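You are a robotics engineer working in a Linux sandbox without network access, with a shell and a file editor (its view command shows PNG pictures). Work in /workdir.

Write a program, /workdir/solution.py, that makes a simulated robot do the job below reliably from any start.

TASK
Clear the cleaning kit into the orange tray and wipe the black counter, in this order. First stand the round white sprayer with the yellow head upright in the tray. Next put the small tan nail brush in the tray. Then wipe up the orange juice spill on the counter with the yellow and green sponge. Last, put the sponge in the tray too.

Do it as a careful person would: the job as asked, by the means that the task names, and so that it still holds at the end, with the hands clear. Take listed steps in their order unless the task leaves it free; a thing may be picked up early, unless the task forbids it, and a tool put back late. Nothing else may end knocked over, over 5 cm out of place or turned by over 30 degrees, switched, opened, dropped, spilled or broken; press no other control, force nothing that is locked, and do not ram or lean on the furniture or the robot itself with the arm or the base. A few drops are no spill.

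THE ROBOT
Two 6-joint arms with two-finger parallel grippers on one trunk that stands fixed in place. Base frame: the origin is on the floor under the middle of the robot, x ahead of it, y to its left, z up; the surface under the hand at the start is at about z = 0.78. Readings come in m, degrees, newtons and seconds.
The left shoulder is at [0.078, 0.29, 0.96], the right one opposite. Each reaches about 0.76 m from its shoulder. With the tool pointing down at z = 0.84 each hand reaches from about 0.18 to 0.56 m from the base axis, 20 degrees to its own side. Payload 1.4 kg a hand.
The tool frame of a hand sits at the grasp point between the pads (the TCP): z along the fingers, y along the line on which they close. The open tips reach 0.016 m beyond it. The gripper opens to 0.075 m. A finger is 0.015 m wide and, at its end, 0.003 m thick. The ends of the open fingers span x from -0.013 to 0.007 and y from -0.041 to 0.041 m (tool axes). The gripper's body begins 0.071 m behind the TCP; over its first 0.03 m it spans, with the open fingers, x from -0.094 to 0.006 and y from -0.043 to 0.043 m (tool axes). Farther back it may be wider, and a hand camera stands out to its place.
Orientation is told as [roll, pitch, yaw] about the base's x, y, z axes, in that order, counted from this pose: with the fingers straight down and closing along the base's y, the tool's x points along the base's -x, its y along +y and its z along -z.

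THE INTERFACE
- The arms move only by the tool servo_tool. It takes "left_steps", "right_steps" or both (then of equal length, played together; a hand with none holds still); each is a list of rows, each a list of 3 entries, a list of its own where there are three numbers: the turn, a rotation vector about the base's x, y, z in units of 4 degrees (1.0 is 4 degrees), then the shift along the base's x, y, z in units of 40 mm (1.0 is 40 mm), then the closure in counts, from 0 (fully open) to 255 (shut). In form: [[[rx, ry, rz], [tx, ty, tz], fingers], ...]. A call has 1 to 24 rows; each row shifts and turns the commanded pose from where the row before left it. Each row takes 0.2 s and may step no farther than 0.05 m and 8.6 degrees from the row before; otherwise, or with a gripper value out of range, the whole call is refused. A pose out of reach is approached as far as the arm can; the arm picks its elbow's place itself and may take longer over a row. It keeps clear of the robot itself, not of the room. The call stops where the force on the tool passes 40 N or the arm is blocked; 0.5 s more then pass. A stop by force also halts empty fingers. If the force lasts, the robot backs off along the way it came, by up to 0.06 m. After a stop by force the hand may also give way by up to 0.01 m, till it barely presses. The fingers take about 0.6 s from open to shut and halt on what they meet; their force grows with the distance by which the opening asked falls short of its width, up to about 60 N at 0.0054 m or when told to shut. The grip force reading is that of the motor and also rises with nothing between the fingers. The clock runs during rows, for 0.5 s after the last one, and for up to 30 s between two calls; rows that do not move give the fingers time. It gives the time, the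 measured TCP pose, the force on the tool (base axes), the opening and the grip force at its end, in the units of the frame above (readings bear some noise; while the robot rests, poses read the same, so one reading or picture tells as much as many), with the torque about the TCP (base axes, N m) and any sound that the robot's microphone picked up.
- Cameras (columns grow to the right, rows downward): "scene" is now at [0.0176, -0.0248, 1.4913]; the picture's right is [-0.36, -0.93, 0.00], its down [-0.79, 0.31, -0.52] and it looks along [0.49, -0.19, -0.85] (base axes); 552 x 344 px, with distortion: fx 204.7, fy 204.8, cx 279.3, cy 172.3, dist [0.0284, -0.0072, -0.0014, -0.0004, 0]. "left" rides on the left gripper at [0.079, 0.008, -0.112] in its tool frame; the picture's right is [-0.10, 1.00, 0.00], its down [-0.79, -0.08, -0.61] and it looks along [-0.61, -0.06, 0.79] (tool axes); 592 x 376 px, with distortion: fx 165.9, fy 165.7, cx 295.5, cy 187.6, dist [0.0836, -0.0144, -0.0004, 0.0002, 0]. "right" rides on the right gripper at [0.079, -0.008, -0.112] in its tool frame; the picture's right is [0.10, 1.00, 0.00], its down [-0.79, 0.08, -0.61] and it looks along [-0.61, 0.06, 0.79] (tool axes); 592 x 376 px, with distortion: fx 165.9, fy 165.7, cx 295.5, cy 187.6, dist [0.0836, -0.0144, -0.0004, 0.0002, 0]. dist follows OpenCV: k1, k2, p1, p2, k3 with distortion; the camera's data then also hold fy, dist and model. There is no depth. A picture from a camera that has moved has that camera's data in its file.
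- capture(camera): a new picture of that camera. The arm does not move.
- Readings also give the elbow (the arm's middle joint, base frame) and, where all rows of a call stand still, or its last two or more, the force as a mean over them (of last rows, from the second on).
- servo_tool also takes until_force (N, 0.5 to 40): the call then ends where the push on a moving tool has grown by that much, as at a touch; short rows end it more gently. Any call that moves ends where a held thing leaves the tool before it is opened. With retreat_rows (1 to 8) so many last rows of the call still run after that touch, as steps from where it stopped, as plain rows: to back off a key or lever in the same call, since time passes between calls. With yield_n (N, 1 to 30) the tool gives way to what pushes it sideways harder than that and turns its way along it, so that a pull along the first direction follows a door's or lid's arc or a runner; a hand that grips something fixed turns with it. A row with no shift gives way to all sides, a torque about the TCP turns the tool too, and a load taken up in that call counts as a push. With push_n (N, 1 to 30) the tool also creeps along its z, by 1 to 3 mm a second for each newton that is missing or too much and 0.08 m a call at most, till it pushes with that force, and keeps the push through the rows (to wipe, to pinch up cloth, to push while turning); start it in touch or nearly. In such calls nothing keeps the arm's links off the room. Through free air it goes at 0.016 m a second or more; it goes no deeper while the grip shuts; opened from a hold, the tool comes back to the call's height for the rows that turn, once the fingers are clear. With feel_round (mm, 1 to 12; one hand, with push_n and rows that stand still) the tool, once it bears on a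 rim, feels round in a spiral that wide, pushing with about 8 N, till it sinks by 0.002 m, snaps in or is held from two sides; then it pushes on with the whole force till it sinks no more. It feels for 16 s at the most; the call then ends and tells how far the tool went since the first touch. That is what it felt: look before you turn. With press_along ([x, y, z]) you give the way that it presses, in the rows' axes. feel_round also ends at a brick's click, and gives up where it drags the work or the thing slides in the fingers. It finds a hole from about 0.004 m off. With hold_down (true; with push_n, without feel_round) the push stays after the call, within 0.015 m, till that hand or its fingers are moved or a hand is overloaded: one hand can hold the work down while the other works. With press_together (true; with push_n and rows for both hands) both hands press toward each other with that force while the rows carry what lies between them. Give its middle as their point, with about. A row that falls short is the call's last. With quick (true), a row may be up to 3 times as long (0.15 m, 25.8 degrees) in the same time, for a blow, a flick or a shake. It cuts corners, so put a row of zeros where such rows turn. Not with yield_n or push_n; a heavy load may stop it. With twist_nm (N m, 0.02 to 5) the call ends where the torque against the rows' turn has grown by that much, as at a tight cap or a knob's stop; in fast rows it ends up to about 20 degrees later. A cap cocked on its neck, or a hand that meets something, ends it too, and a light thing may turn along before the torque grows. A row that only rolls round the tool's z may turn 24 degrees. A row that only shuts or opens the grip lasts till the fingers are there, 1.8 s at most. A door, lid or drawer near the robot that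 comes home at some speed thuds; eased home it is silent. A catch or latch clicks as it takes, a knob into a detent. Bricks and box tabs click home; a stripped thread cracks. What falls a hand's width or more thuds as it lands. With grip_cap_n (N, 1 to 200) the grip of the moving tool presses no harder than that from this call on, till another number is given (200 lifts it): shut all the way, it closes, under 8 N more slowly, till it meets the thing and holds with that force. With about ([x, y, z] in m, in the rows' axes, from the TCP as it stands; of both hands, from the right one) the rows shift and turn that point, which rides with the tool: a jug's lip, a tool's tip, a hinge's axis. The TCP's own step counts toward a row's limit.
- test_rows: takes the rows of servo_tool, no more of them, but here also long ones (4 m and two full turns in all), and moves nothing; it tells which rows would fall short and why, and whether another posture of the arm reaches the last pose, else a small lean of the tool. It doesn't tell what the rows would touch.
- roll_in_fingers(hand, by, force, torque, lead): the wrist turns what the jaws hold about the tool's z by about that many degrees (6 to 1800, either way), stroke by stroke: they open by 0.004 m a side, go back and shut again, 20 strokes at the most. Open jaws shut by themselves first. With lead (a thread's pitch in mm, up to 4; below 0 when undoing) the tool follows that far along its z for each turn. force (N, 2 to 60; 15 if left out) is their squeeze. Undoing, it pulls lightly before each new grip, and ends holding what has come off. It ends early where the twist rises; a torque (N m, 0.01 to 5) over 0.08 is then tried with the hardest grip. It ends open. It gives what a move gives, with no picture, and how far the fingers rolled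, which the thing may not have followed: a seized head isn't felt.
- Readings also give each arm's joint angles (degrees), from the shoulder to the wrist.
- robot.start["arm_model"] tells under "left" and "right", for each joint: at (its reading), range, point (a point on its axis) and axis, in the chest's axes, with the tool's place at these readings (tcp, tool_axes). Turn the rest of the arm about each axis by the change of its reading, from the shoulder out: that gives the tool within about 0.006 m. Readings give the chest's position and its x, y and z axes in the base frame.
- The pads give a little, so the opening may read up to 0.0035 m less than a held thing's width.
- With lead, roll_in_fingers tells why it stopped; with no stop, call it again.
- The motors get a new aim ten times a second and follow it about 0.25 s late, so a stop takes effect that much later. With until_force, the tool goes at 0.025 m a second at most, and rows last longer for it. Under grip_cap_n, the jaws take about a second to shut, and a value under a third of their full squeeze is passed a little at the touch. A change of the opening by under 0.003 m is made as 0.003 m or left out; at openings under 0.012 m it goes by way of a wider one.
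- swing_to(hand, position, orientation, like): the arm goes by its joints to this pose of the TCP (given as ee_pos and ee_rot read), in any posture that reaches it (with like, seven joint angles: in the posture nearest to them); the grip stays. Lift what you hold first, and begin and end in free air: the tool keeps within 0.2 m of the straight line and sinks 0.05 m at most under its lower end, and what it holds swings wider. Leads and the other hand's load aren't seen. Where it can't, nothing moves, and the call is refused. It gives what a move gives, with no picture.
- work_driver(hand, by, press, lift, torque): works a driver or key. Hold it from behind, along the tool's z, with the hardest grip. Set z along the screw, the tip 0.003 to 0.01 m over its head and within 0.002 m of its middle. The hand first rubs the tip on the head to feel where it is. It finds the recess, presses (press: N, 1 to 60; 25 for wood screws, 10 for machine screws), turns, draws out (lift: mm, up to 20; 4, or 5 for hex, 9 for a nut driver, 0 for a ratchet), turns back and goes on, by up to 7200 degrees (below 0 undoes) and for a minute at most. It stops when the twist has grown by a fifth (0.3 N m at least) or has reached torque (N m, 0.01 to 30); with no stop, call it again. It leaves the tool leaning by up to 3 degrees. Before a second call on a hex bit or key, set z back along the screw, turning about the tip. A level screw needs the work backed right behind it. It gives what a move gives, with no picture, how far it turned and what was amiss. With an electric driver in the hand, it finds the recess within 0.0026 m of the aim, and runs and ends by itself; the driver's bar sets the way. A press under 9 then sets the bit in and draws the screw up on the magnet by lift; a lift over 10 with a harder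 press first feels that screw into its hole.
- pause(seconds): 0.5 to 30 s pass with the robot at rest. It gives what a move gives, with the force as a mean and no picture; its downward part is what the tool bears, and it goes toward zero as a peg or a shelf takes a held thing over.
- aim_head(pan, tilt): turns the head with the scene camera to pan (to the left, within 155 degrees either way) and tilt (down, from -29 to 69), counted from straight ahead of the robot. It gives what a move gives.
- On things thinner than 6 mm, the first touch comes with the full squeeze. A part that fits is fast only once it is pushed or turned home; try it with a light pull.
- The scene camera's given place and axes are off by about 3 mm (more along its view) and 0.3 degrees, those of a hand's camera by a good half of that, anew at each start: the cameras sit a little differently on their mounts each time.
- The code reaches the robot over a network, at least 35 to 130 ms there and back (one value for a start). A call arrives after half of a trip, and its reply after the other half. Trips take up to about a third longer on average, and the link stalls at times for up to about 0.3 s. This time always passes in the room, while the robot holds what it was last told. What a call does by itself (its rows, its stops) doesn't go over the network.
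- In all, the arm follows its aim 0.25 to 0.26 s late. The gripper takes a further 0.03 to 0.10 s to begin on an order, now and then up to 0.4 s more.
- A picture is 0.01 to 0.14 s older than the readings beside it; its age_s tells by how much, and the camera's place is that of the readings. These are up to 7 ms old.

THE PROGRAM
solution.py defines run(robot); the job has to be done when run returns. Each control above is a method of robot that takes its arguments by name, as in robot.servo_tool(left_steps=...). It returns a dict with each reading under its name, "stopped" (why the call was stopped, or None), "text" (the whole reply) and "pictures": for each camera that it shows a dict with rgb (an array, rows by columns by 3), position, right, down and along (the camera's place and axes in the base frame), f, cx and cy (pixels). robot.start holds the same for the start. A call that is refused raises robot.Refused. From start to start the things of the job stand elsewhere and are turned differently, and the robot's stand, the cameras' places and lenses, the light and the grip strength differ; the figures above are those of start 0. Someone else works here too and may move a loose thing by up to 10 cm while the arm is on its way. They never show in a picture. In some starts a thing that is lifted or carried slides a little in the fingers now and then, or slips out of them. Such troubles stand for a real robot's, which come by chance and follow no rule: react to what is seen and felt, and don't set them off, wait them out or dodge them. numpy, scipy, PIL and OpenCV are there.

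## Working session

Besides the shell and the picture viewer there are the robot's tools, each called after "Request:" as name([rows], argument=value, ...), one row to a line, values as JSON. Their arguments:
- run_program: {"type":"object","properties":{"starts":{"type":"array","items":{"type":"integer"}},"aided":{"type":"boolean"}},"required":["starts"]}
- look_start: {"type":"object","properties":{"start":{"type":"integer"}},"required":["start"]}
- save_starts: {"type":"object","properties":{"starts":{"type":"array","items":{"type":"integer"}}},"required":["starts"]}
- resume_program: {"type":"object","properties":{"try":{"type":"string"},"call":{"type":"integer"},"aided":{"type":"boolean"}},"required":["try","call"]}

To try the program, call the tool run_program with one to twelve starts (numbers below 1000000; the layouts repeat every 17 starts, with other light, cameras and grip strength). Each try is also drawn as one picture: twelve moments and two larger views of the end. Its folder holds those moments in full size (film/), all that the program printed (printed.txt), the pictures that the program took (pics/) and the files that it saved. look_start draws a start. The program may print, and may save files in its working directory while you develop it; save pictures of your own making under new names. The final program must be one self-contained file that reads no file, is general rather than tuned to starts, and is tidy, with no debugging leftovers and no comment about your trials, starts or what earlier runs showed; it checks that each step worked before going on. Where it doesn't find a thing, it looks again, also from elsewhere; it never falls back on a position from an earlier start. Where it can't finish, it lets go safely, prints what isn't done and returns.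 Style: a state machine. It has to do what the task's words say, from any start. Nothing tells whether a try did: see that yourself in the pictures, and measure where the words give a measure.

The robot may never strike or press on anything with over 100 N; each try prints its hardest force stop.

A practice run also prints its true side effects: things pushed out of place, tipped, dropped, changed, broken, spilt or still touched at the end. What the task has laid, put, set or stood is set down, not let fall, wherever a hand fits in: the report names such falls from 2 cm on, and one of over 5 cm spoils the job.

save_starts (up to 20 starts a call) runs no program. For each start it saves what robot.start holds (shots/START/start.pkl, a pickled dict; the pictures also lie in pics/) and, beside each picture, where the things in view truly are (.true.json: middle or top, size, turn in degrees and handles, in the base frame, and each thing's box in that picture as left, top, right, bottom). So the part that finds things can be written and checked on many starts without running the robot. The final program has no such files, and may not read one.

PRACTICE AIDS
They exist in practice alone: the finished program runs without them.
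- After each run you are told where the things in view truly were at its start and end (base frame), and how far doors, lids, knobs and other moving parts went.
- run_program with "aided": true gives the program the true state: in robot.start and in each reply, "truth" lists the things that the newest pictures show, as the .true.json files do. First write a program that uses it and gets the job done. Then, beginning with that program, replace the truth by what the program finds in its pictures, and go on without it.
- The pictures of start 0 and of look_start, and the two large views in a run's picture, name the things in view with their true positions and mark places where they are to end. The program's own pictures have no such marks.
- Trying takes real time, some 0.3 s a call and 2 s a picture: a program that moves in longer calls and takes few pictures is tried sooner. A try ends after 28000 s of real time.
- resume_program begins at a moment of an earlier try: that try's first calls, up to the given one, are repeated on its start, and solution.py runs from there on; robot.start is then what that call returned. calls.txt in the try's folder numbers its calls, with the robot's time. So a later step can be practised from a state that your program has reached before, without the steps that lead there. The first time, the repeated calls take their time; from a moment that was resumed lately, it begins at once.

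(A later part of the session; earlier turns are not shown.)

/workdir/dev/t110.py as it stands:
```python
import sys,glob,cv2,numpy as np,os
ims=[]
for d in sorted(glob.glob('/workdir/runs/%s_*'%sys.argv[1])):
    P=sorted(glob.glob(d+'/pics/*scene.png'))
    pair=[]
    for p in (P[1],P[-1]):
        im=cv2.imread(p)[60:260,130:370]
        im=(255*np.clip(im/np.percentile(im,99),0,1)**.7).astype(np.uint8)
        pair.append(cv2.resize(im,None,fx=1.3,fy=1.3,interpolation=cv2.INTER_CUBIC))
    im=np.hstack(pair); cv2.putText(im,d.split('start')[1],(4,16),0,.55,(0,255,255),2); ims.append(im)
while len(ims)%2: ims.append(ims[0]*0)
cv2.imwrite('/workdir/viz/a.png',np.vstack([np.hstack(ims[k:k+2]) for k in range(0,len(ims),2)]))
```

View /workdir/viz/a.png

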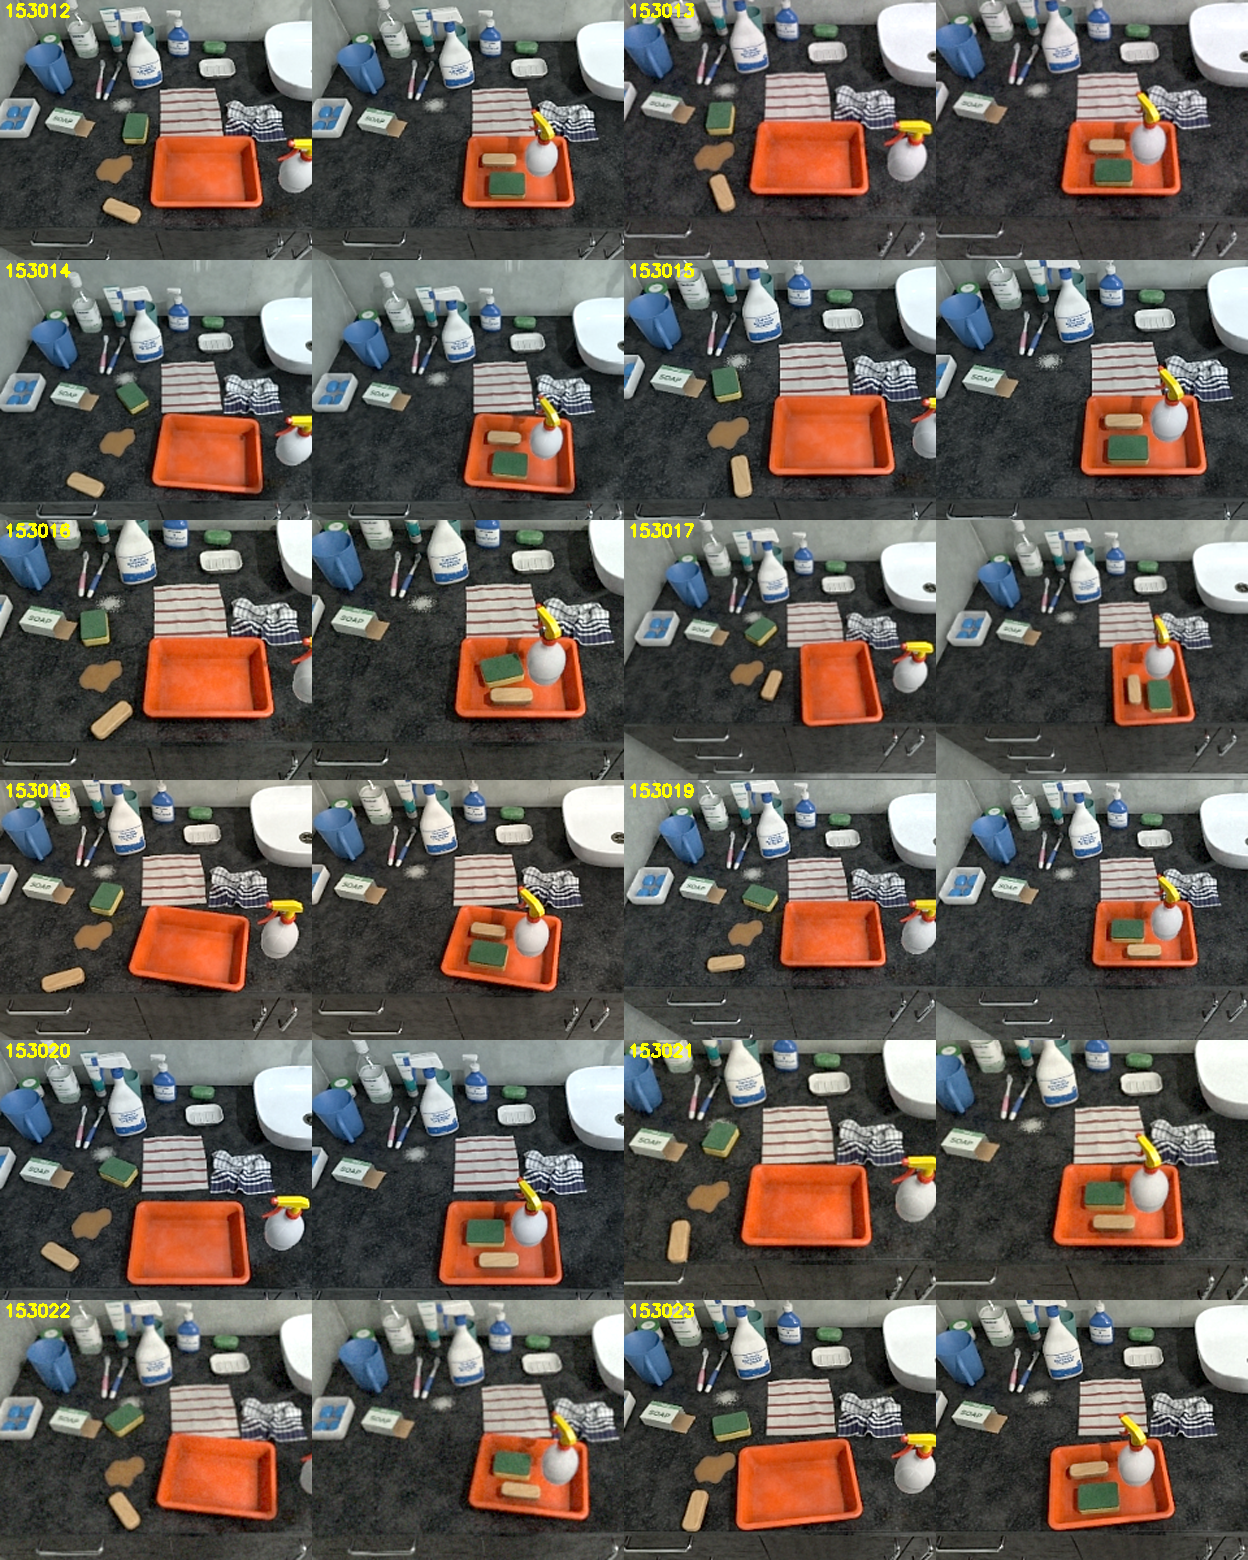

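View /workdir/runs/050_start153021/film.png

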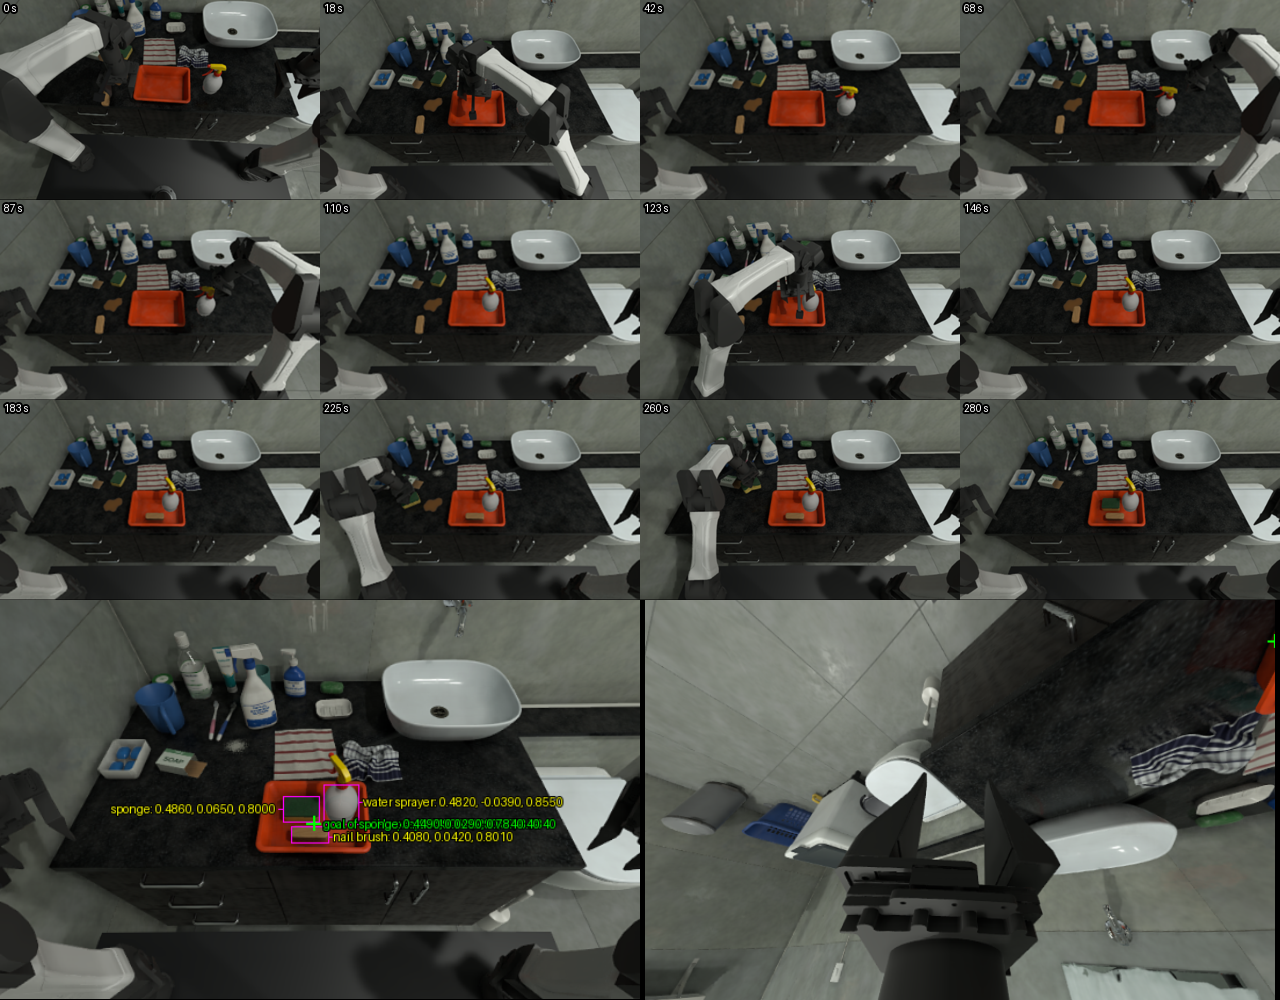

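Request:
run_program(starts=[170007,170008,170009,170010,170011,170012,170013,170014,170015,170016,170017,170021])

```text
start 170007: the program ran to its end; ended at 167 s after 112 calls; force stops 0; side effects: none; picture: runs/051_start170007/film.png
truly, at the start (base frame, m): water sprayer middle [0.36, -0.27, 0.851], turned -90.0 degrees; tray top [0.37, -0.03, 0.784], turned -90.0 degrees; nail brush middle [0.277, 0.25, 0.797], turned 168.0 degrees; sponge middle [0.548, 0.256, 0.796]; red trigger middle [0.36, -0.231, 0.924], turned to -0.0 degrees (shut 0.0, open 20.0); yellow spray head middle [0.36, -0.254, 0.88], turned -90.0 degrees; orange tray middle [0.37, -0.03, 0.809], turned -90.0 degrees; checked cloth middle [0.578, -0.184, 0.792], its own corners [[0.625, -0.123, 0.781], [0.501, -0.095, 0.781], [0.506, -0.281, 0.781], [0.618, -0.243, 0.781]], 52% lying open; red-striped cloth middle [0.615, 0.015, 0.781], its own corners [[0.504, 0.104, 0.782], [0.516, -0.089, 0.782], [0.725, -0.07, 0.781], [0.712, 0.12, 0.782]], 97% lying open; empty soap carton middle [0.556, 0.384, 0.797], turned -104.0 degrees
truly, at the end (base frame, m): water sprayer middle [0.406, -0.094, 0.855], turned -150.0 degrees; tray top [0.37, -0.03, 0.784], turned -90.0 degrees; nail brush middle [0.323, 0.02, 0.801], turned 90.0 degrees; sponge middle [0.4, 0.015, 0.8]; laundry capsule middle [0.541, 0.533, 0.794], turned 4.0 degrees; laundry capsule middle [0.539, 0.576, 0.794], turned -2.0 degrees; empty soap carton middle [0.556, 0.384, 0.797], turned -104.0 degrees; yellow spray head middle [0.42, -0.086, 0.884], turned -150.0 degrees; capsule box middle [0.57, 0.555, 0.8], turned -90.0 degrees; laundry capsule middle [0.601, 0.534, 0.794], turned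 -4.0 degrees; red trigger middle [0.44, -0.074, 0.928], turned to -0.0 degrees (shut 0.0, open 20.0)
truly, parts that move: red trigger turns from 0 (shut) to 20 (open) degrees: -0 at the start, -0 to -0 on the way, -0 at the end; bathroom cleaner trigger turns from 0 (shut) to 20 (open) degrees: -0 at the start, -0 to -0 on the way, -0 at the end; top counter drawer slides from 0 (shut) to 420 (open) mm: 0 at the start, 0 to 0 on the way, 0 at the end; middle counter drawer slides from 0 (shut) to 420 (open) mm: 0 at the start, 0 to 0 on the way, 0 at the end; left cupboard door turns from 0 (shut) to 100 (open) degrees: 0 at the start, 0 to 0 on the way, 0 at the end
Done: the counter is wiped and the kit is in the tray.

start 170008: the program ran to its end; ended at 192 s after 124 calls; force stops 0; side effects: none; picture: runs/051_start170008/film.png
truly, at the start (base frame, m): water sprayer middle [0.36, -0.27, 0.851], turned -90.0 degrees; tray top [0.359, 0.0, 0.784], turned -84.0 degrees; nail brush middle [0.296, 0.286, 0.797], turned -122.0 degrees; sponge middle [0.595, 0.177, 0.796]; yellow spray head middle [0.36, -0.254, 0.88], turned -90.0 degrees; red trigger middle [0.36, -0.231, 0.924], turned to -0.0 degrees (shut 0.0, open 20.0); orange tray middle [0.359, 0.0, 0.809], turned -84.0 degrees; empty soap carton middle [0.556, 0.384, 0.797], turned -104.0 degrees; top counter drawer middle [0.454, 0.365, 0.63], slid to 0.0 (shut 0.0, open 0.42); bathroom cleaner trigger middle [0.743, 0.204, 1.005], turned to -0.0 degrees (shut 0.0, open 20.0); red-striped cloth middle [0.615, 0.015, 0.781], its own corners [[0.504, 0.104, 0.782], [0.515, -0.089, 0.782], [0.725, -0.07, 0.781], [0.712, 0.12, 0.782]], 97% lying open; laundry capsule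 middle [0.541, 0.533, 0.794], turned 4.0 degrees; checked cloth middle [0.578, -0.184, 0.792], its own corners [[0.625, -0.123, 0.781], [0.501, -0.095, 0.781], [0.506, -0.281, 0.781], [0.618, -0.243, 0.781]], 52% lying open; bathroom cleaner middle [0.755, 0.17, 0.915], turned -70.0 degrees
truly, at the end (base frame, m): water sprayer middle [0.399, -0.062, 0.855], turned -144.0 degrees; tray top [0.359, 0.0, 0.784], turned -84.0 degrees; nail brush middle [0.405, 0.049, 0.801], turned 95.0 degrees; sponge middle [0.338, 0.02, 0.8]; laundry capsule middle [0.541, 0.533, 0.794], turned 4.0 degrees; empty soap carton middle [0.556, 0.384, 0.797], turned -104.0 degrees; laundry capsule middle [0.539, 0.576, 0.794], turned -2.0 degrees; capsule box middle [0.57, 0.555, 0.8], turned -90.0 degrees; laundry capsule middle [0.601, 0.534, 0.794], turned -4.0 degrees; laundry capsule middle [0.6, 0.577, 0.794], turned 3.0 degrees; yellow spray head middle [0.412, -0.053, 0.884], turned -144.0 degrees
truly, parts that move: red trigger turns from 0 (shut) to 20 (open) degrees: -0 at the start, -0 to -0 on the way, -0 at the end; top counter drawer slides from 0 (shut) to 420 (open) mm: 0 at the start, 0 to 0 on the way, 0 at the end; bathroom cleaner trigger turns from 0 (shut) to 20 (open) degrees: -0 at the start, -0 to -0 on the way, -0 at the end; middle counter drawer slides from 0 (shut) to 420 (open) mm: 0 at the start, 0 to 0 on the way, 0 at the end; left cupboard door turns from 0 (shut) to 100 (open) degrees: 0 at the start, 0 to 0 on the way, 0 at the end
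Done: the counter is wiped and the kit is in the tray.

start 170009: the program ran to its end; ended at 185 s after 117 calls; force stops 0; side effects: none; picture: runs/051_start170009/film.png
truly, at the start (base frame, m): water sprayer middle [0.36, -0.22, 0.851], turned -90.0 degrees; tray top [0.367, 0.055, 0.784], turned -89.0 degrees; nail brush middle [0.291, 0.315, 0.797], turned 119.0 degrees; sponge middle [0.566, 0.27, 0.796]; red trigger middle [0.36, -0.181, 0.924], turned to -0.0 degrees (shut 0.0, open 20.0); yellow spray head middle [0.36, -0.204, 0.88], turned -90.0 degrees; orange tray middle [0.367, 0.055, 0.809], turned -89.0 degrees; empty soap carton middle [0.556, 0.434, 0.797], turned -104.0 degrees; checked cloth middle [0.578, -0.134, 0.792], its own corners [[0.625, -0.073, 0.781], [0.501, -0.045, 0.781], [0.506, -0.231, 0.781], [0.618, -0.193, 0.781]], 52% lying open; red-striped cloth middle [0.615, 0.065, 0.781], its own corners [[0.504, 0.154, 0.782], [0.515, -0.039, 0.782], [0.725, -0.02, 0.781], [0.712, 0.17, 0.782]], 97% lying open; bathroom cleaner trigger middle [0.743, 0.254, 1.005], turned to -0.0 degrees (shut 0.0, open 20.0); laundry capsule middle [0.541, 0.583, 0.794], turned 4.0 degrees; top counter drawer middle [0.454, 0.415, 0.63], slid to 0.0 (shut 0.0, open 0.42)
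truly, at the end (base frame, m): water sprayer middle [0.403, -0.008, 0.855], turned -134.0 degrees; tray top [0.367, 0.055, 0.784], turned -89.0 degrees; nail brush middle [0.415, 0.104, 0.801], turned 106.0 degrees; sponge middle [0.354, 0.077, 0.8]; empty soap carton middle [0.556, 0.434, 0.797], turned -104.0 degrees; laundry capsule middle [0.541, 0.583, 0.794], turned 4.0 degrees; laundry capsule middle [0.539, 0.626, 0.794], turned -2.0 degrees; capsule box middle [0.57, 0.605, 0.8], turned -90.0 degrees; laundry capsule middle [0.601, 0.584, 0.794], turned -4.0 degrees; top counter drawer middle [0.454, 0.415, 0.63], slid to 0.0 (shut 0.0, open 0.42)
truly, parts that move: red trigger turns from 0 (shut) to 20 (open) degrees: -0 at the start, -0 to -0 on the way, -0 at the end; bathroom cleaner trigger turns from 0 (shut) to 20 (open) degrees: -0 at the start, -0 to -0 on the way, -0 at the end; top counter drawer slides from 0 (shut) to 420 (open) mm: 0 at the start, 0 to 0 on the way, 0 at the end; middle counter drawer slides from 0 (shut) to 420 (open) mm: 0 at the start, 0 to 0 on the way, 0 at the end; left cupboard door turns from 0 (shut) to 100 (open) degrees: 0 at the start, 0 to 0 on the way, 0 at the end
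Done: the counter is wiped and the kit is in the tray.

start 170010: the program ran to its end; ended at 228 s after 161 calls; force stops 0; side effects: none; picture: runs/051_start170010/film.png
truly, at the start (base frame, m): water sprayer middle [0.46, -0.27, 0.851], turned -90.0 degrees; tray top [0.47, -0.03, 0.784], turned -90.0 degrees; nail brush middle [0.365, 0.174, 0.797], turned 106.0 degrees; sponge middle [0.707, 0.194, 0.796]; yellow spray head middle [0.46, -0.254, 0.88], turned -90.0 degrees; red trigger middle [0.46, -0.231, 0.924], turned to -0.0 degrees (shut 0.0, open 20.0); orange tray middle [0.47, -0.03, 0.809], turned -90.0 degrees
truly, at the end (base frame, m): water sprayer middle [0.503, -0.094, 0.855], turned -145.0 degrees; tray top [0.47, -0.03, 0.784], turned -90.0 degrees; nail brush middle [0.511, 0.013, 0.801], turned 105.0 degrees; sponge middle [0.437, -0.016, 0.8]
truly, parts that move: red trigger turns from 0 (shut) to 20 (open) degrees: -0 at the start, -0 to -0 on the way, -0 at the end; bathroom cleaner trigger turns from 0 (shut) to 20 (open) degrees: -0 at the start, -0 to -0 on the way, -0 at the end; top counter drawer slides from 0 (shut) to 420 (open) mm: 0 at the start, 0 to 0 on the way, 0 at the end; left cupboard door turns from 0 (shut) to 100 (open) degrees: 0 at the start, 0 to 0 on the way, 0 at the end
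Done: the counter is wiped and the kit is in the tray.

start 170011: the program ran to its end; ended at 205 s after 144 calls; force stops 1, the hardest at 40 N; side effects: none; picture: runs/051_start170011/film.png
truly, at the start (base frame, m): water sprayer middle [0.41, -0.27, 0.851], turned -90.0 degrees; tray top [0.42, -0.03, 0.784], turned -90.0 degrees; nail brush middle [0.329, 0.246, 0.797], turned -170.0 degrees; sponge middle [0.564, 0.175, 0.796]; red trigger middle [0.41, -0.231, 0.924], turned to -0.0 degrees (shut 0.0, open 20.0); yellow spray head middle [0.41, -0.254, 0.88], turned -90.0 degrees; orange tray middle [0.42, -0.03, 0.809], turned -90.0 degrees; checked cloth middle [0.628, -0.184, 0.792], its own corners [[0.675, -0.123, 0.781], [0.551, -0.095, 0.781], [0.556, -0.281, 0.781], [0.668, -0.243, 0.781]], 52% lying open; red-striped cloth middle [0.665, 0.015, 0.781], its own corners [[0.554, 0.104, 0.782], [0.565, -0.089, 0.782], [0.775, -0.07, 0.781], [0.762, 0.12, 0.782]], 97% lying open
truly, at the end (base frame, m): water sprayer middle [0.453, -0.096, 0.855], turned -149.0 degrees; tray top [0.42, -0.03, 0.784], turned -90.0 degrees; nail brush middle [0.464, 0.016, 0.801], turned 92.0 degrees; sponge middle [0.39, -0.005, 0.8]; laundry capsule middle [0.591, 0.533, 0.794], turned 4.0 degrees; yellow spray head middle [0.467, -0.088, 0.884], turned -149.0 degrees; laundry capsule middle [0.589, 0.576, 0.794], turned -2.0 degrees; empty soap carton middle [0.606, 0.384, 0.797], turned -104.0 degrees
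truly, parts that move: red trigger turns from 0 (shut) to 20 (open) degrees: -0 at the start, -0 to -0 on the way, -0 at the end; bathroom cleaner trigger turns from 0 (shut) to 20 (open) degrees: -0 at the start, -0 to -0 on the way, -0 at the end; top counter drawer slides from 0 (shut) to 420 (open) mm: 0 at the start, 0 to 0 on the way, 0 at the end; middle counter drawer slides from 0 (shut) to 420 (open) mm: 0 at the start, 0 to 0 on the way, 0 at the end; left cupboard door turns from 0 (shut) to 100 (open) degrees: 0 at the start, 0 to 0 on the way, 0 at the end
The sprayer has slid in the fingers and is put back.
Done: the counter is wiped and the kit is in the tray.

start 170012: the program ran to its end; ended at 183 s after 117 calls; force stops 0; side effects: none; picture: runs/051_start170012/film.png
truly, at the start (base frame, m): water sprayer middle [0.41, -0.27, 0.851], turned -90.0 degrees; tray top [0.42, -0.03, 0.784], turned -90.0 degrees; nail brush middle [0.314, 0.182, 0.797], turned 68.0 degrees; sponge middle [0.585, 0.18, 0.796]; red trigger middle [0.41, -0.231, 0.924], turned to -0.0 degrees (shut 0.0, open 20.0); yellow spray head middle [0.41, -0.254, 0.88], turned -90.0 degrees; orange tray middle [0.42, -0.03, 0.809], turned -90.0 degrees; checked cloth middle [0.628, -0.184, 0.792], its own corners [[0.675, -0.123, 0.781], [0.551, -0.095, 0.781], [0.556, -0.281, 0.781], [0.668, -0.243, 0.781]], 52% lying open; red-striped cloth middle [0.665, 0.015, 0.781], its own corners [[0.554, 0.104, 0.782], [0.565, -0.089, 0.782], [0.775, -0.07, 0.781], [0.762, 0.12, 0.782]], 97% lying open
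truly, at the end (base frame, m): water sprayer middle [0.456, -0.089, 0.855], turned -150.0 degrees; tray top [0.42, -0.03, 0.784], turned -90.0 degrees; nail brush middle [0.465, 0.022, 0.801], turned -90.0 degrees; sponge middle [0.391, 0.007, 0.8]; laundry capsule middle [0.591, 0.533, 0.794], turned 4.0 degrees; yellow spray head middle [0.47, -0.08, 0.884], turned -150.0 degrees; laundry capsule middle [0.589, 0.576, 0.794], turned -2.0 degrees; empty soap carton middle [0.606, 0.384, 0.797], turned -104.0 degrees
truly, parts that move: red trigger turns from 0 (shut) to 20 (open) degrees: -0 at the start, -0 to -0 on the way, -0 at the end; bathroom cleaner trigger turns from 0 (shut) to 20 (open) degrees: -0 at the start, -0 to -0 on the way, -0 at the end; top counter drawer slides from 0 (shut) to 420 (open) mm: 0 at the start, 0 to 0 on the way, 0 at the end; left cupboard door turns from 0 (shut) to 100 (open) degrees: 0 at the start, 0 to 0 on the way, 0 at the end
Done: the counter is wiped and the kit is in the tray.

start 170013: the program ran to its end; ended at 175 s after 121 calls; force stops 0; side effects: none; picture: runs/051_start170013/film.png
truly, at the start (base frame, m): water sprayer middle [0.46, -0.22, 0.851], turned -90.0 degrees; tray top [0.47, 0.02, 0.784], turned -90.0 degrees; nail brush middle [0.379, 0.229, 0.797], turned 27.0 degrees; sponge middle [0.619, 0.278, 0.796]; yellow spray head middle [0.46, -0.204, 0.88], turned -90.0 degrees; red trigger middle [0.46, -0.181, 0.924], turned to -0.0 degrees (shut 0.0, open 20.0); orange tray middle [0.47, 0.02, 0.809], turned -90.0 degrees
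truly, at the end (base frame, m): water sprayer middle [0.503, -0.047, 0.855], turned -147.0 degrees; tray top [0.47, 0.02, 0.784], turned -90.0 degrees; nail brush middle [0.426, 0.071, 0.801], turned -90.0 degrees; sponge middle [0.504, 0.05, 0.8]
truly, parts that move: red trigger turns from 0 (shut) to 20 (open) degrees: -0 at the start, -0 to -0 on the way, -0 at the end; bathroom cleaner trigger turns from 0 (shut) to 20 (open) degrees: -0 at the start, -0 to -0 on the way, -0 at the end; top counter drawer slides from 0 (shut) to 420 (open) mm: 0 at the start, 0 to 0 on the way, 0 at the end; left cupboard door turns from 0 (shut) to 100 (open) degrees: 0 at the start, 0 to 0 on the way, 0 at the end
Done: the counter is wiped and the kit is in the tray.

start 170014: the program ran to its end; ended at 275 s after 188 calls; force stops 0; side effects: none; picture: runs/051_start170014/film.png
truly, at the start (base frame, m): water sprayer middle [0.36, -0.27, 0.851], turned -90.0 degrees; tray top [0.349, -0.038, 0.784], turned -95.0 degrees; nail brush middle [0.265, 0.282, 0.797], turned -112.0 degrees; sponge middle [0.553, 0.2, 0.796]; red trigger middle [0.36, -0.231, 0.924], turned to -0.0 degrees (shut 0.0, open 20.0); yellow spray head middle [0.36, -0.254, 0.88], turned -90.0 degrees; orange tray middle [0.349, -0.038, 0.809], turned -95.0 degrees; checked cloth middle [0.578, -0.184, 0.792], its own corners [[0.625, -0.123, 0.781], [0.501, -0.095, 0.781], [0.506, -0.281, 0.781], [0.618, -0.243, 0.781]], 52% lying open; empty soap carton middle [0.556, 0.384, 0.797], turned -104.0 degrees; red-striped cloth middle [0.615, 0.015, 0.781], its own corners [[0.504, 0.104, 0.782], [0.515, -0.089, 0.782], [0.725, -0.07, 0.781], [0.712, 0.12, 0.782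]], 97% lying open; top counter drawer middle [0.454, 0.365, 0.63], slid to 0.0 (shut 0.0, open 0.42)
truly, at the end (base frame, m): water sprayer middle [0.379, -0.107, 0.855], turned -138.0 degrees; tray top [0.349, -0.038, 0.784], turned -95.0 degrees; nail brush middle [0.391, 0.015, 0.801], turned 85.0 degrees; sponge middle [0.319, -0.013, 0.8]; laundry capsule middle [0.541, 0.533, 0.794], turned 4.0 degrees; yellow spray head middle [0.391, -0.096, 0.884], turned -138.0 degrees; laundry capsule middle [0.539, 0.576, 0.794], turned -2.0 degrees; empty soap carton middle [0.556, 0.384, 0.797], turned -104.0 degrees; capsule box middle [0.57, 0.555, 0.8], turned -90.0 degrees; red trigger middle [0.408, -0.081, 0.928], turned to -0.0 degrees (shut 0.0, open 20.0); laundry capsule middle [0.601, 0.534, 0.794], turned -4.0 degrees; laundry capsule middle [0.6, 0.577, 0.794], turned 3.0 degrees
truly, parts that move: red trigger turns from 0 (shut) to 20 (open) degrees: -0 at the start, -0 to -0 on the way, -0 at the end; top counter drawer slides from 0 (shut) to 420 (open) mm: 0 at the start, 0 to 0 on the way, 0 at the end; bathroom cleaner trigger turns from 0 (shut) to 20 (open) degrees: -0 at the start, -0 to -0 on the way, -0 at the end; middle counter drawer slides from 0 (shut) to 420 (open) mm: 0 at the start, 0 to 0 on the way, 0 at the end; left cupboard door turns from 0 (shut) to 100 (open) degrees: 0 at the start, 0 to 0 on the way, 0 at the end
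The sprayer has slid in the fingers and is put back.
The sprayer has slid in the fingers and is put back.
The sprayer has slid in the fingers and is put back.
Done: the counter is wiped and the kit is in the tray.

start 170015: the program ran to its end; ended at 170 s after 117 calls; force stops 0; side effects: none; picture: runs/051_start170015/film.png
truly, at the start (base frame, m): water sprayer middle [0.41, -0.27, 0.851], turned -90.0 degrees; tray top [0.42, -0.03, 0.784], turned -90.0 degrees; nail brush middle [0.323, 0.173, 0.797], turned -165.0 degrees; sponge middle [0.597, 0.253, 0.796]; red trigger middle [0.41, -0.231, 0.924], turned to -0.0 degrees (shut 0.0, open 20.0); yellow spray head middle [0.41, -0.254, 0.88], turned -90.0 degrees; orange tray middle [0.42, -0.03, 0.809], turned -90.0 degrees; empty soap carton middle [0.606, 0.384, 0.797], turned -104.0 degrees; top counter drawer middle [0.504, 0.365, 0.63], slid to 0.0 (shut 0.0, open 0.42); checked cloth middle [0.628, -0.184, 0.792], its own corners [[0.675, -0.123, 0.781], [0.551, -0.095, 0.781], [0.556, -0.281, 0.781], [0.668, -0.243, 0.781]], 52% lying open
truly, at the end (base frame, m): water sprayer middle [0.451, -0.095, 0.855], turned -149.0 degrees; tray top [0.42, -0.03, 0.784], turned -90.0 degrees; nail brush middle [0.378, -0.005, 0.801], turned 91.0 degrees; sponge middle [0.457, 0.011, 0.8]; laundry capsule middle [0.591, 0.533, 0.794], turned 4.0 degrees; laundry capsule middle [0.589, 0.576, 0.794], turned -2.0 degrees; empty soap carton middle [0.606, 0.384, 0.797], turned -104.0 degrees; yellow spray head middle [0.465, -0.087, 0.884], turned -149.0 degrees; capsule box middle [0.62, 0.555, 0.8], turned -90.0 degrees
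truly, parts that move: red trigger turns from 0 (shut) to 20 (open) degrees: -0 at the start, -0 to -0 on the way, -0 at the end; top counter drawer slides from 0 (shut) to 420 (open) mm: 0 at the start, 0 to 0 on the way, 0 at the end; bathroom cleaner trigger turns from 0 (shut) to 20 (open) degrees: -0 at the start, -0 to -0 on the way, -0 at the end; left cupboard door turns from 0 (shut) to 100 (open) degrees: 0 at the start, 0 to 0 on the way, 0 at the end
Done: the counter is wiped and the kit is in the tray.

start 170016: the program ran to its end; ended at 159 s after 114 calls; force stops 0; side effects: none; picture: runs/051_start170016/film.png
truly, at the start (base frame, m): water sprayer middle [0.46, -0.27, 0.851], turned -90.0 degrees; tray top [0.47, -0.03, 0.784], turned -90.0 degrees; nail brush middle [0.37, 0.178, 0.797], turned 138.0 degrees; sponge middle [0.642, 0.262, 0.796]; yellow spray head middle [0.46, -0.254, 0.88], turned -90.0 degrees; red trigger middle [0.46, -0.231, 0.924], turned to -0.0 degrees (shut 0.0, open 20.0); orange tray middle [0.47, -0.03, 0.809], turned -90.0 degrees
truly, at the end (base frame, m): water sprayer middle [0.503, -0.093, 0.855], turned -150.0 degrees; tray top [0.47, -0.03, 0.784], turned -90.0 degrees; nail brush middle [0.425, -0.012, 0.801], turned 91.0 degrees; sponge middle [0.499, 0.014, 0.8]
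truly, parts that move: red trigger turns from 0 (shut) to 20 (open) degrees: -0 at the start, -0 to -0 on the way, -0 at the end; bathroom cleaner trigger turns from 0 (shut) to 20 (open) degrees: -0 at the start, -0 to -0 on the way, -0 at the end; top counter drawer slides from 0 (shut) to 420 (open) mm: 0 at the start, 0 to 0 on the way, 0 at the end; left cupboard door turns from 0 (shut) to 100 (open) degrees: 0 at the start, 0 to 0 on the way, 0 at the end
Done: the counter is wiped and the kit is in the tray.

start 170017: the program ran to its end; ended at 202 s after 146 calls; force stops 0; side effects: none; picture: runs/051_start170017/film.png
truly, at the start (base frame, m): water sprayer middle [0.46, -0.27, 0.851], turned -90.0 degrees; tray top [0.443, -0.057, 0.784], turned 4.0 degrees; nail brush middle [0.44, 0.14, 0.797], turned -15.0 degrees; sponge middle [0.664, 0.201, 0.796]; yellow spray head middle [0.46, -0.254, 0.88], turned -90.0 degrees; red trigger middle [0.46, -0.231, 0.924], turned to -0.0 degrees (shut 0.0, open 20.0); orange tray middle [0.443, -0.057, 0.809], turned 4.0 degrees
truly, at the end (base frame, m): water sprayer middle [0.508, -0.087, 0.855], turned -143.0 degrees; tray top [0.443, -0.057, 0.784], turned 4.0 degrees; nail brush middle [0.424, -0.017, 0.801], turned 4.0 degrees; sponge middle [0.399, -0.091, 0.8]
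truly, parts that move: red trigger turns from 0 (shut) to 20 (open) degrees: -0 at the start, -0 to -0 on the way, -0 at the end; bathroom cleaner trigger turns from 0 (shut) to 20 (open) degrees: -0 at the start, -0 to -0 on the way, -0 at the end; top counter drawer slides from 0 (shut) to 420 (open) mm: 0 at the start, 0 to 0 on the way, 0 at the end; left cupboard door turns from 0 (shut) to 100 (open) degrees: 0 at the start, 0 to 0 on the way, 0 at the end; middle counter drawer slides from 0 (shut) to 420 (open) mm: 0 at the start, 0 to 0 on the way, 0 at the end
Done: the counter is wiped and the kit is in the tray.

start 170021: the program ran to its end; ended at 204 s after 145 calls; force stops 0; side effects: none; picture: runs/051_start170021/film.png
truly, at the start (base frame, m): water sprayer middle [0.46, -0.22, 0.851], turned -90.0 degrees; tray top [0.449, 0.029, 0.784], turned 89.0 degrees; nail brush middle [0.366, 0.311, 0.797], turned 7.0 degrees; sponge middle [0.678, 0.272, 0.796]; yellow spray head middle [0.46, -0.204, 0.88], turned -90.0 degrees; red trigger middle [0.46, -0.181, 0.924], turned to -0.0 degrees (shut 0.0, open 20.0); orange tray middle [0.449, 0.029, 0.809], turned 89.0 degrees; empty soap carton middle [0.656, 0.434, 0.797], turned -104.0 degrees
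truly, at the end (base frame, m): water sprayer middle [0.481, -0.039, 0.855], turned -152.0 degrees; tray top [0.449, 0.029, 0.784], turned 89.0 degrees; nail brush middle [0.495, 0.069, 0.801], turned -91.0 degrees; sponge middle [0.426, 0.072, 0.8]
truly, parts that move: red trigger turns from 0 (shut) to 20 (open) degrees: -0 at the start, -0 to -0 on the way, -0 at the end; bathroom cleaner trigger turns from 0 (shut) to 20 (open) degrees: -0 at the start, -0 to -0 on the way, -0 at the end; top counter drawer slides from 0 (shut) to 420 (open) mm: 0 at the start, 0 to 0 on the way, 0 at the end; middle counter drawer slides from 0 (shut) to 420 (open) mm: 0 at the start, 0 to 0 on the way, 0 at the end; left cupboard door turns from 0 (shut) to 100 (open) degrees: 0 at the start, 0 to 0 on the way, 0 at the end
Done: the counter is wiped and the kit is in the tray.
```

```bash
cd /workdir && python3 dev/t110.py 051; sed -n 20,40p runs/051_start170011/calls.txt | cut -c1-260; grep -il "stop" runs/051_*/calls.txt; md5sum solution.py runs/051_start170011/solution.py
```

```text
20 34.0 s capture
21 34.8 s servo_tool
22 35.6 s servo_tool
23 36.4 s servo_tool
24 37.1 s servo_tool
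25 37.9 s servo_tool
26 40.1 s servo_tool
27 41.5 s servo_tool
28 41.5 s capture
29 42.5 s servo_tool
30 43.7 s servo_tool
31 45.2 s servo_tool
32 47.0 s servo_tool
33 52.5 s servo_tool
34 53.8 s servo_tool
35 53.9 s capture
36 55.4 s servo_tool
37 60.8 s servo_tool
38 62.6 s servo_tool
39 62.6 s capture
40 64.2 s servo_tool
aed36f11b1a6460a53f565188ef79999  solution.py
aed36f11b1a6460a53f565188ef79999  runs/051_start170011/solution.py
```

View /workdir/viz/a.png

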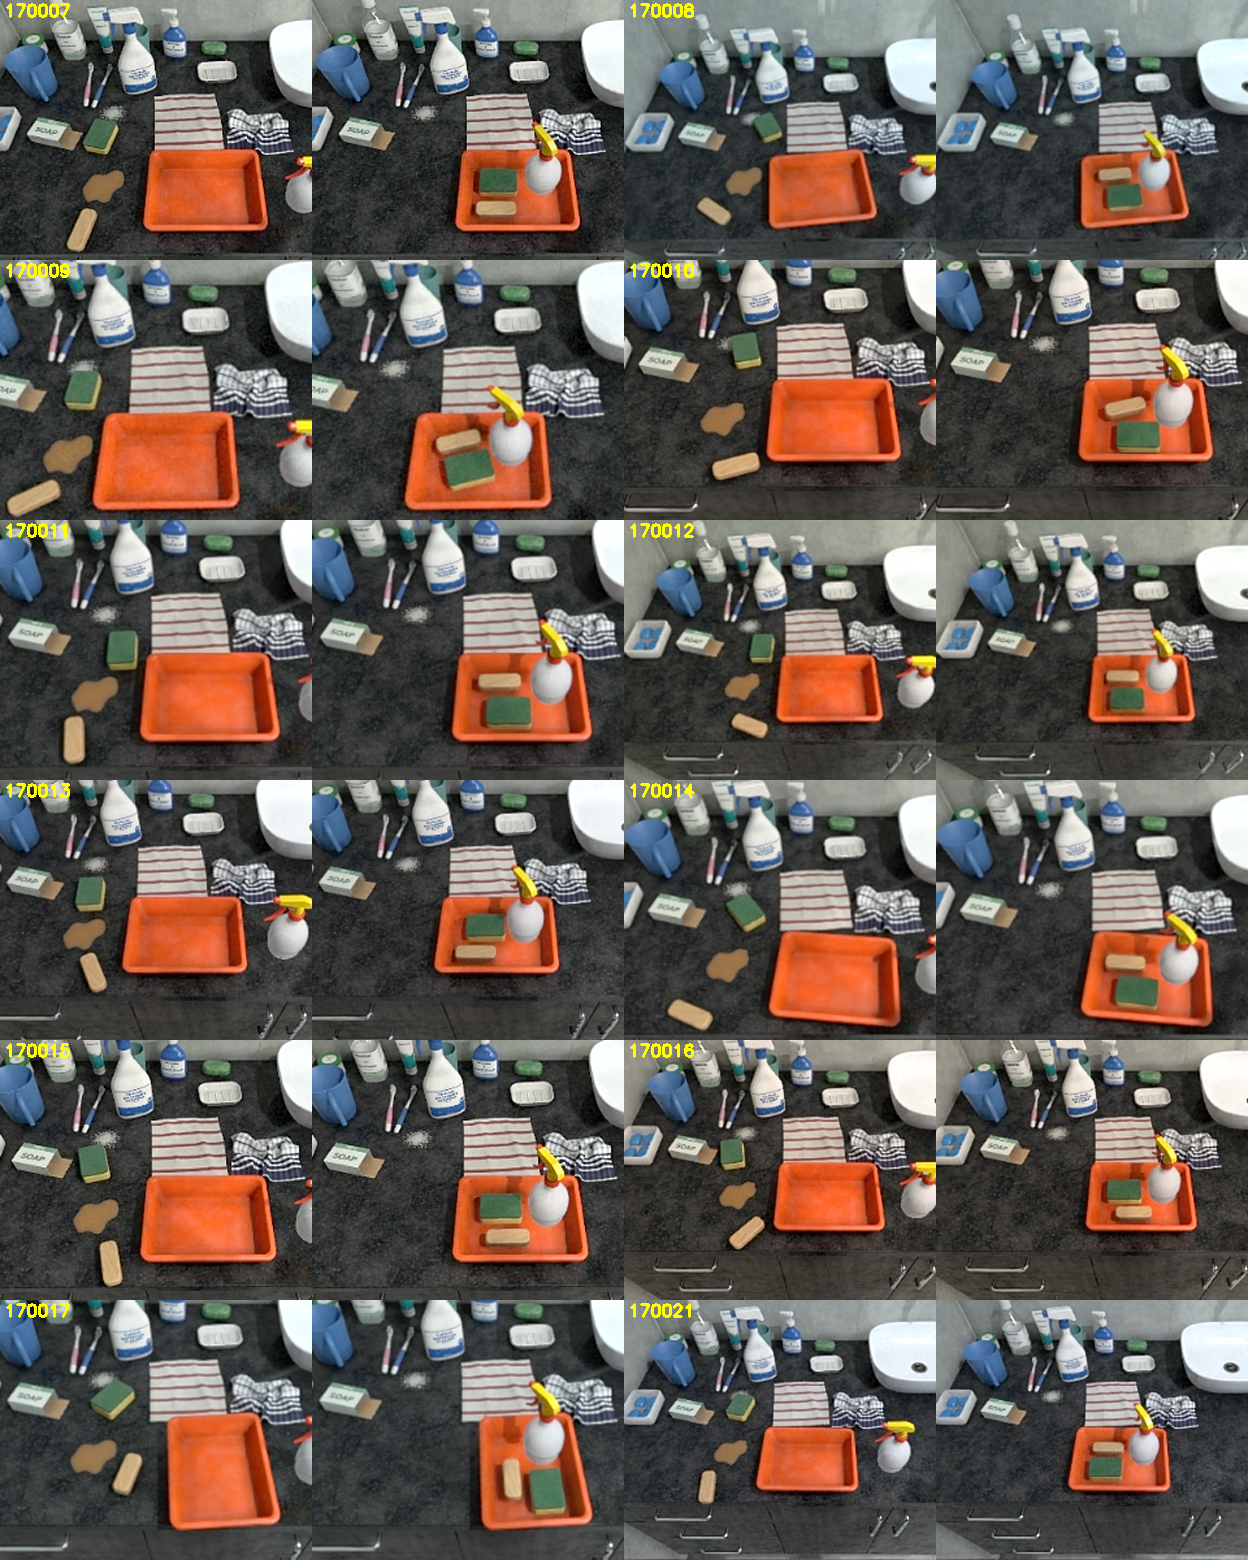

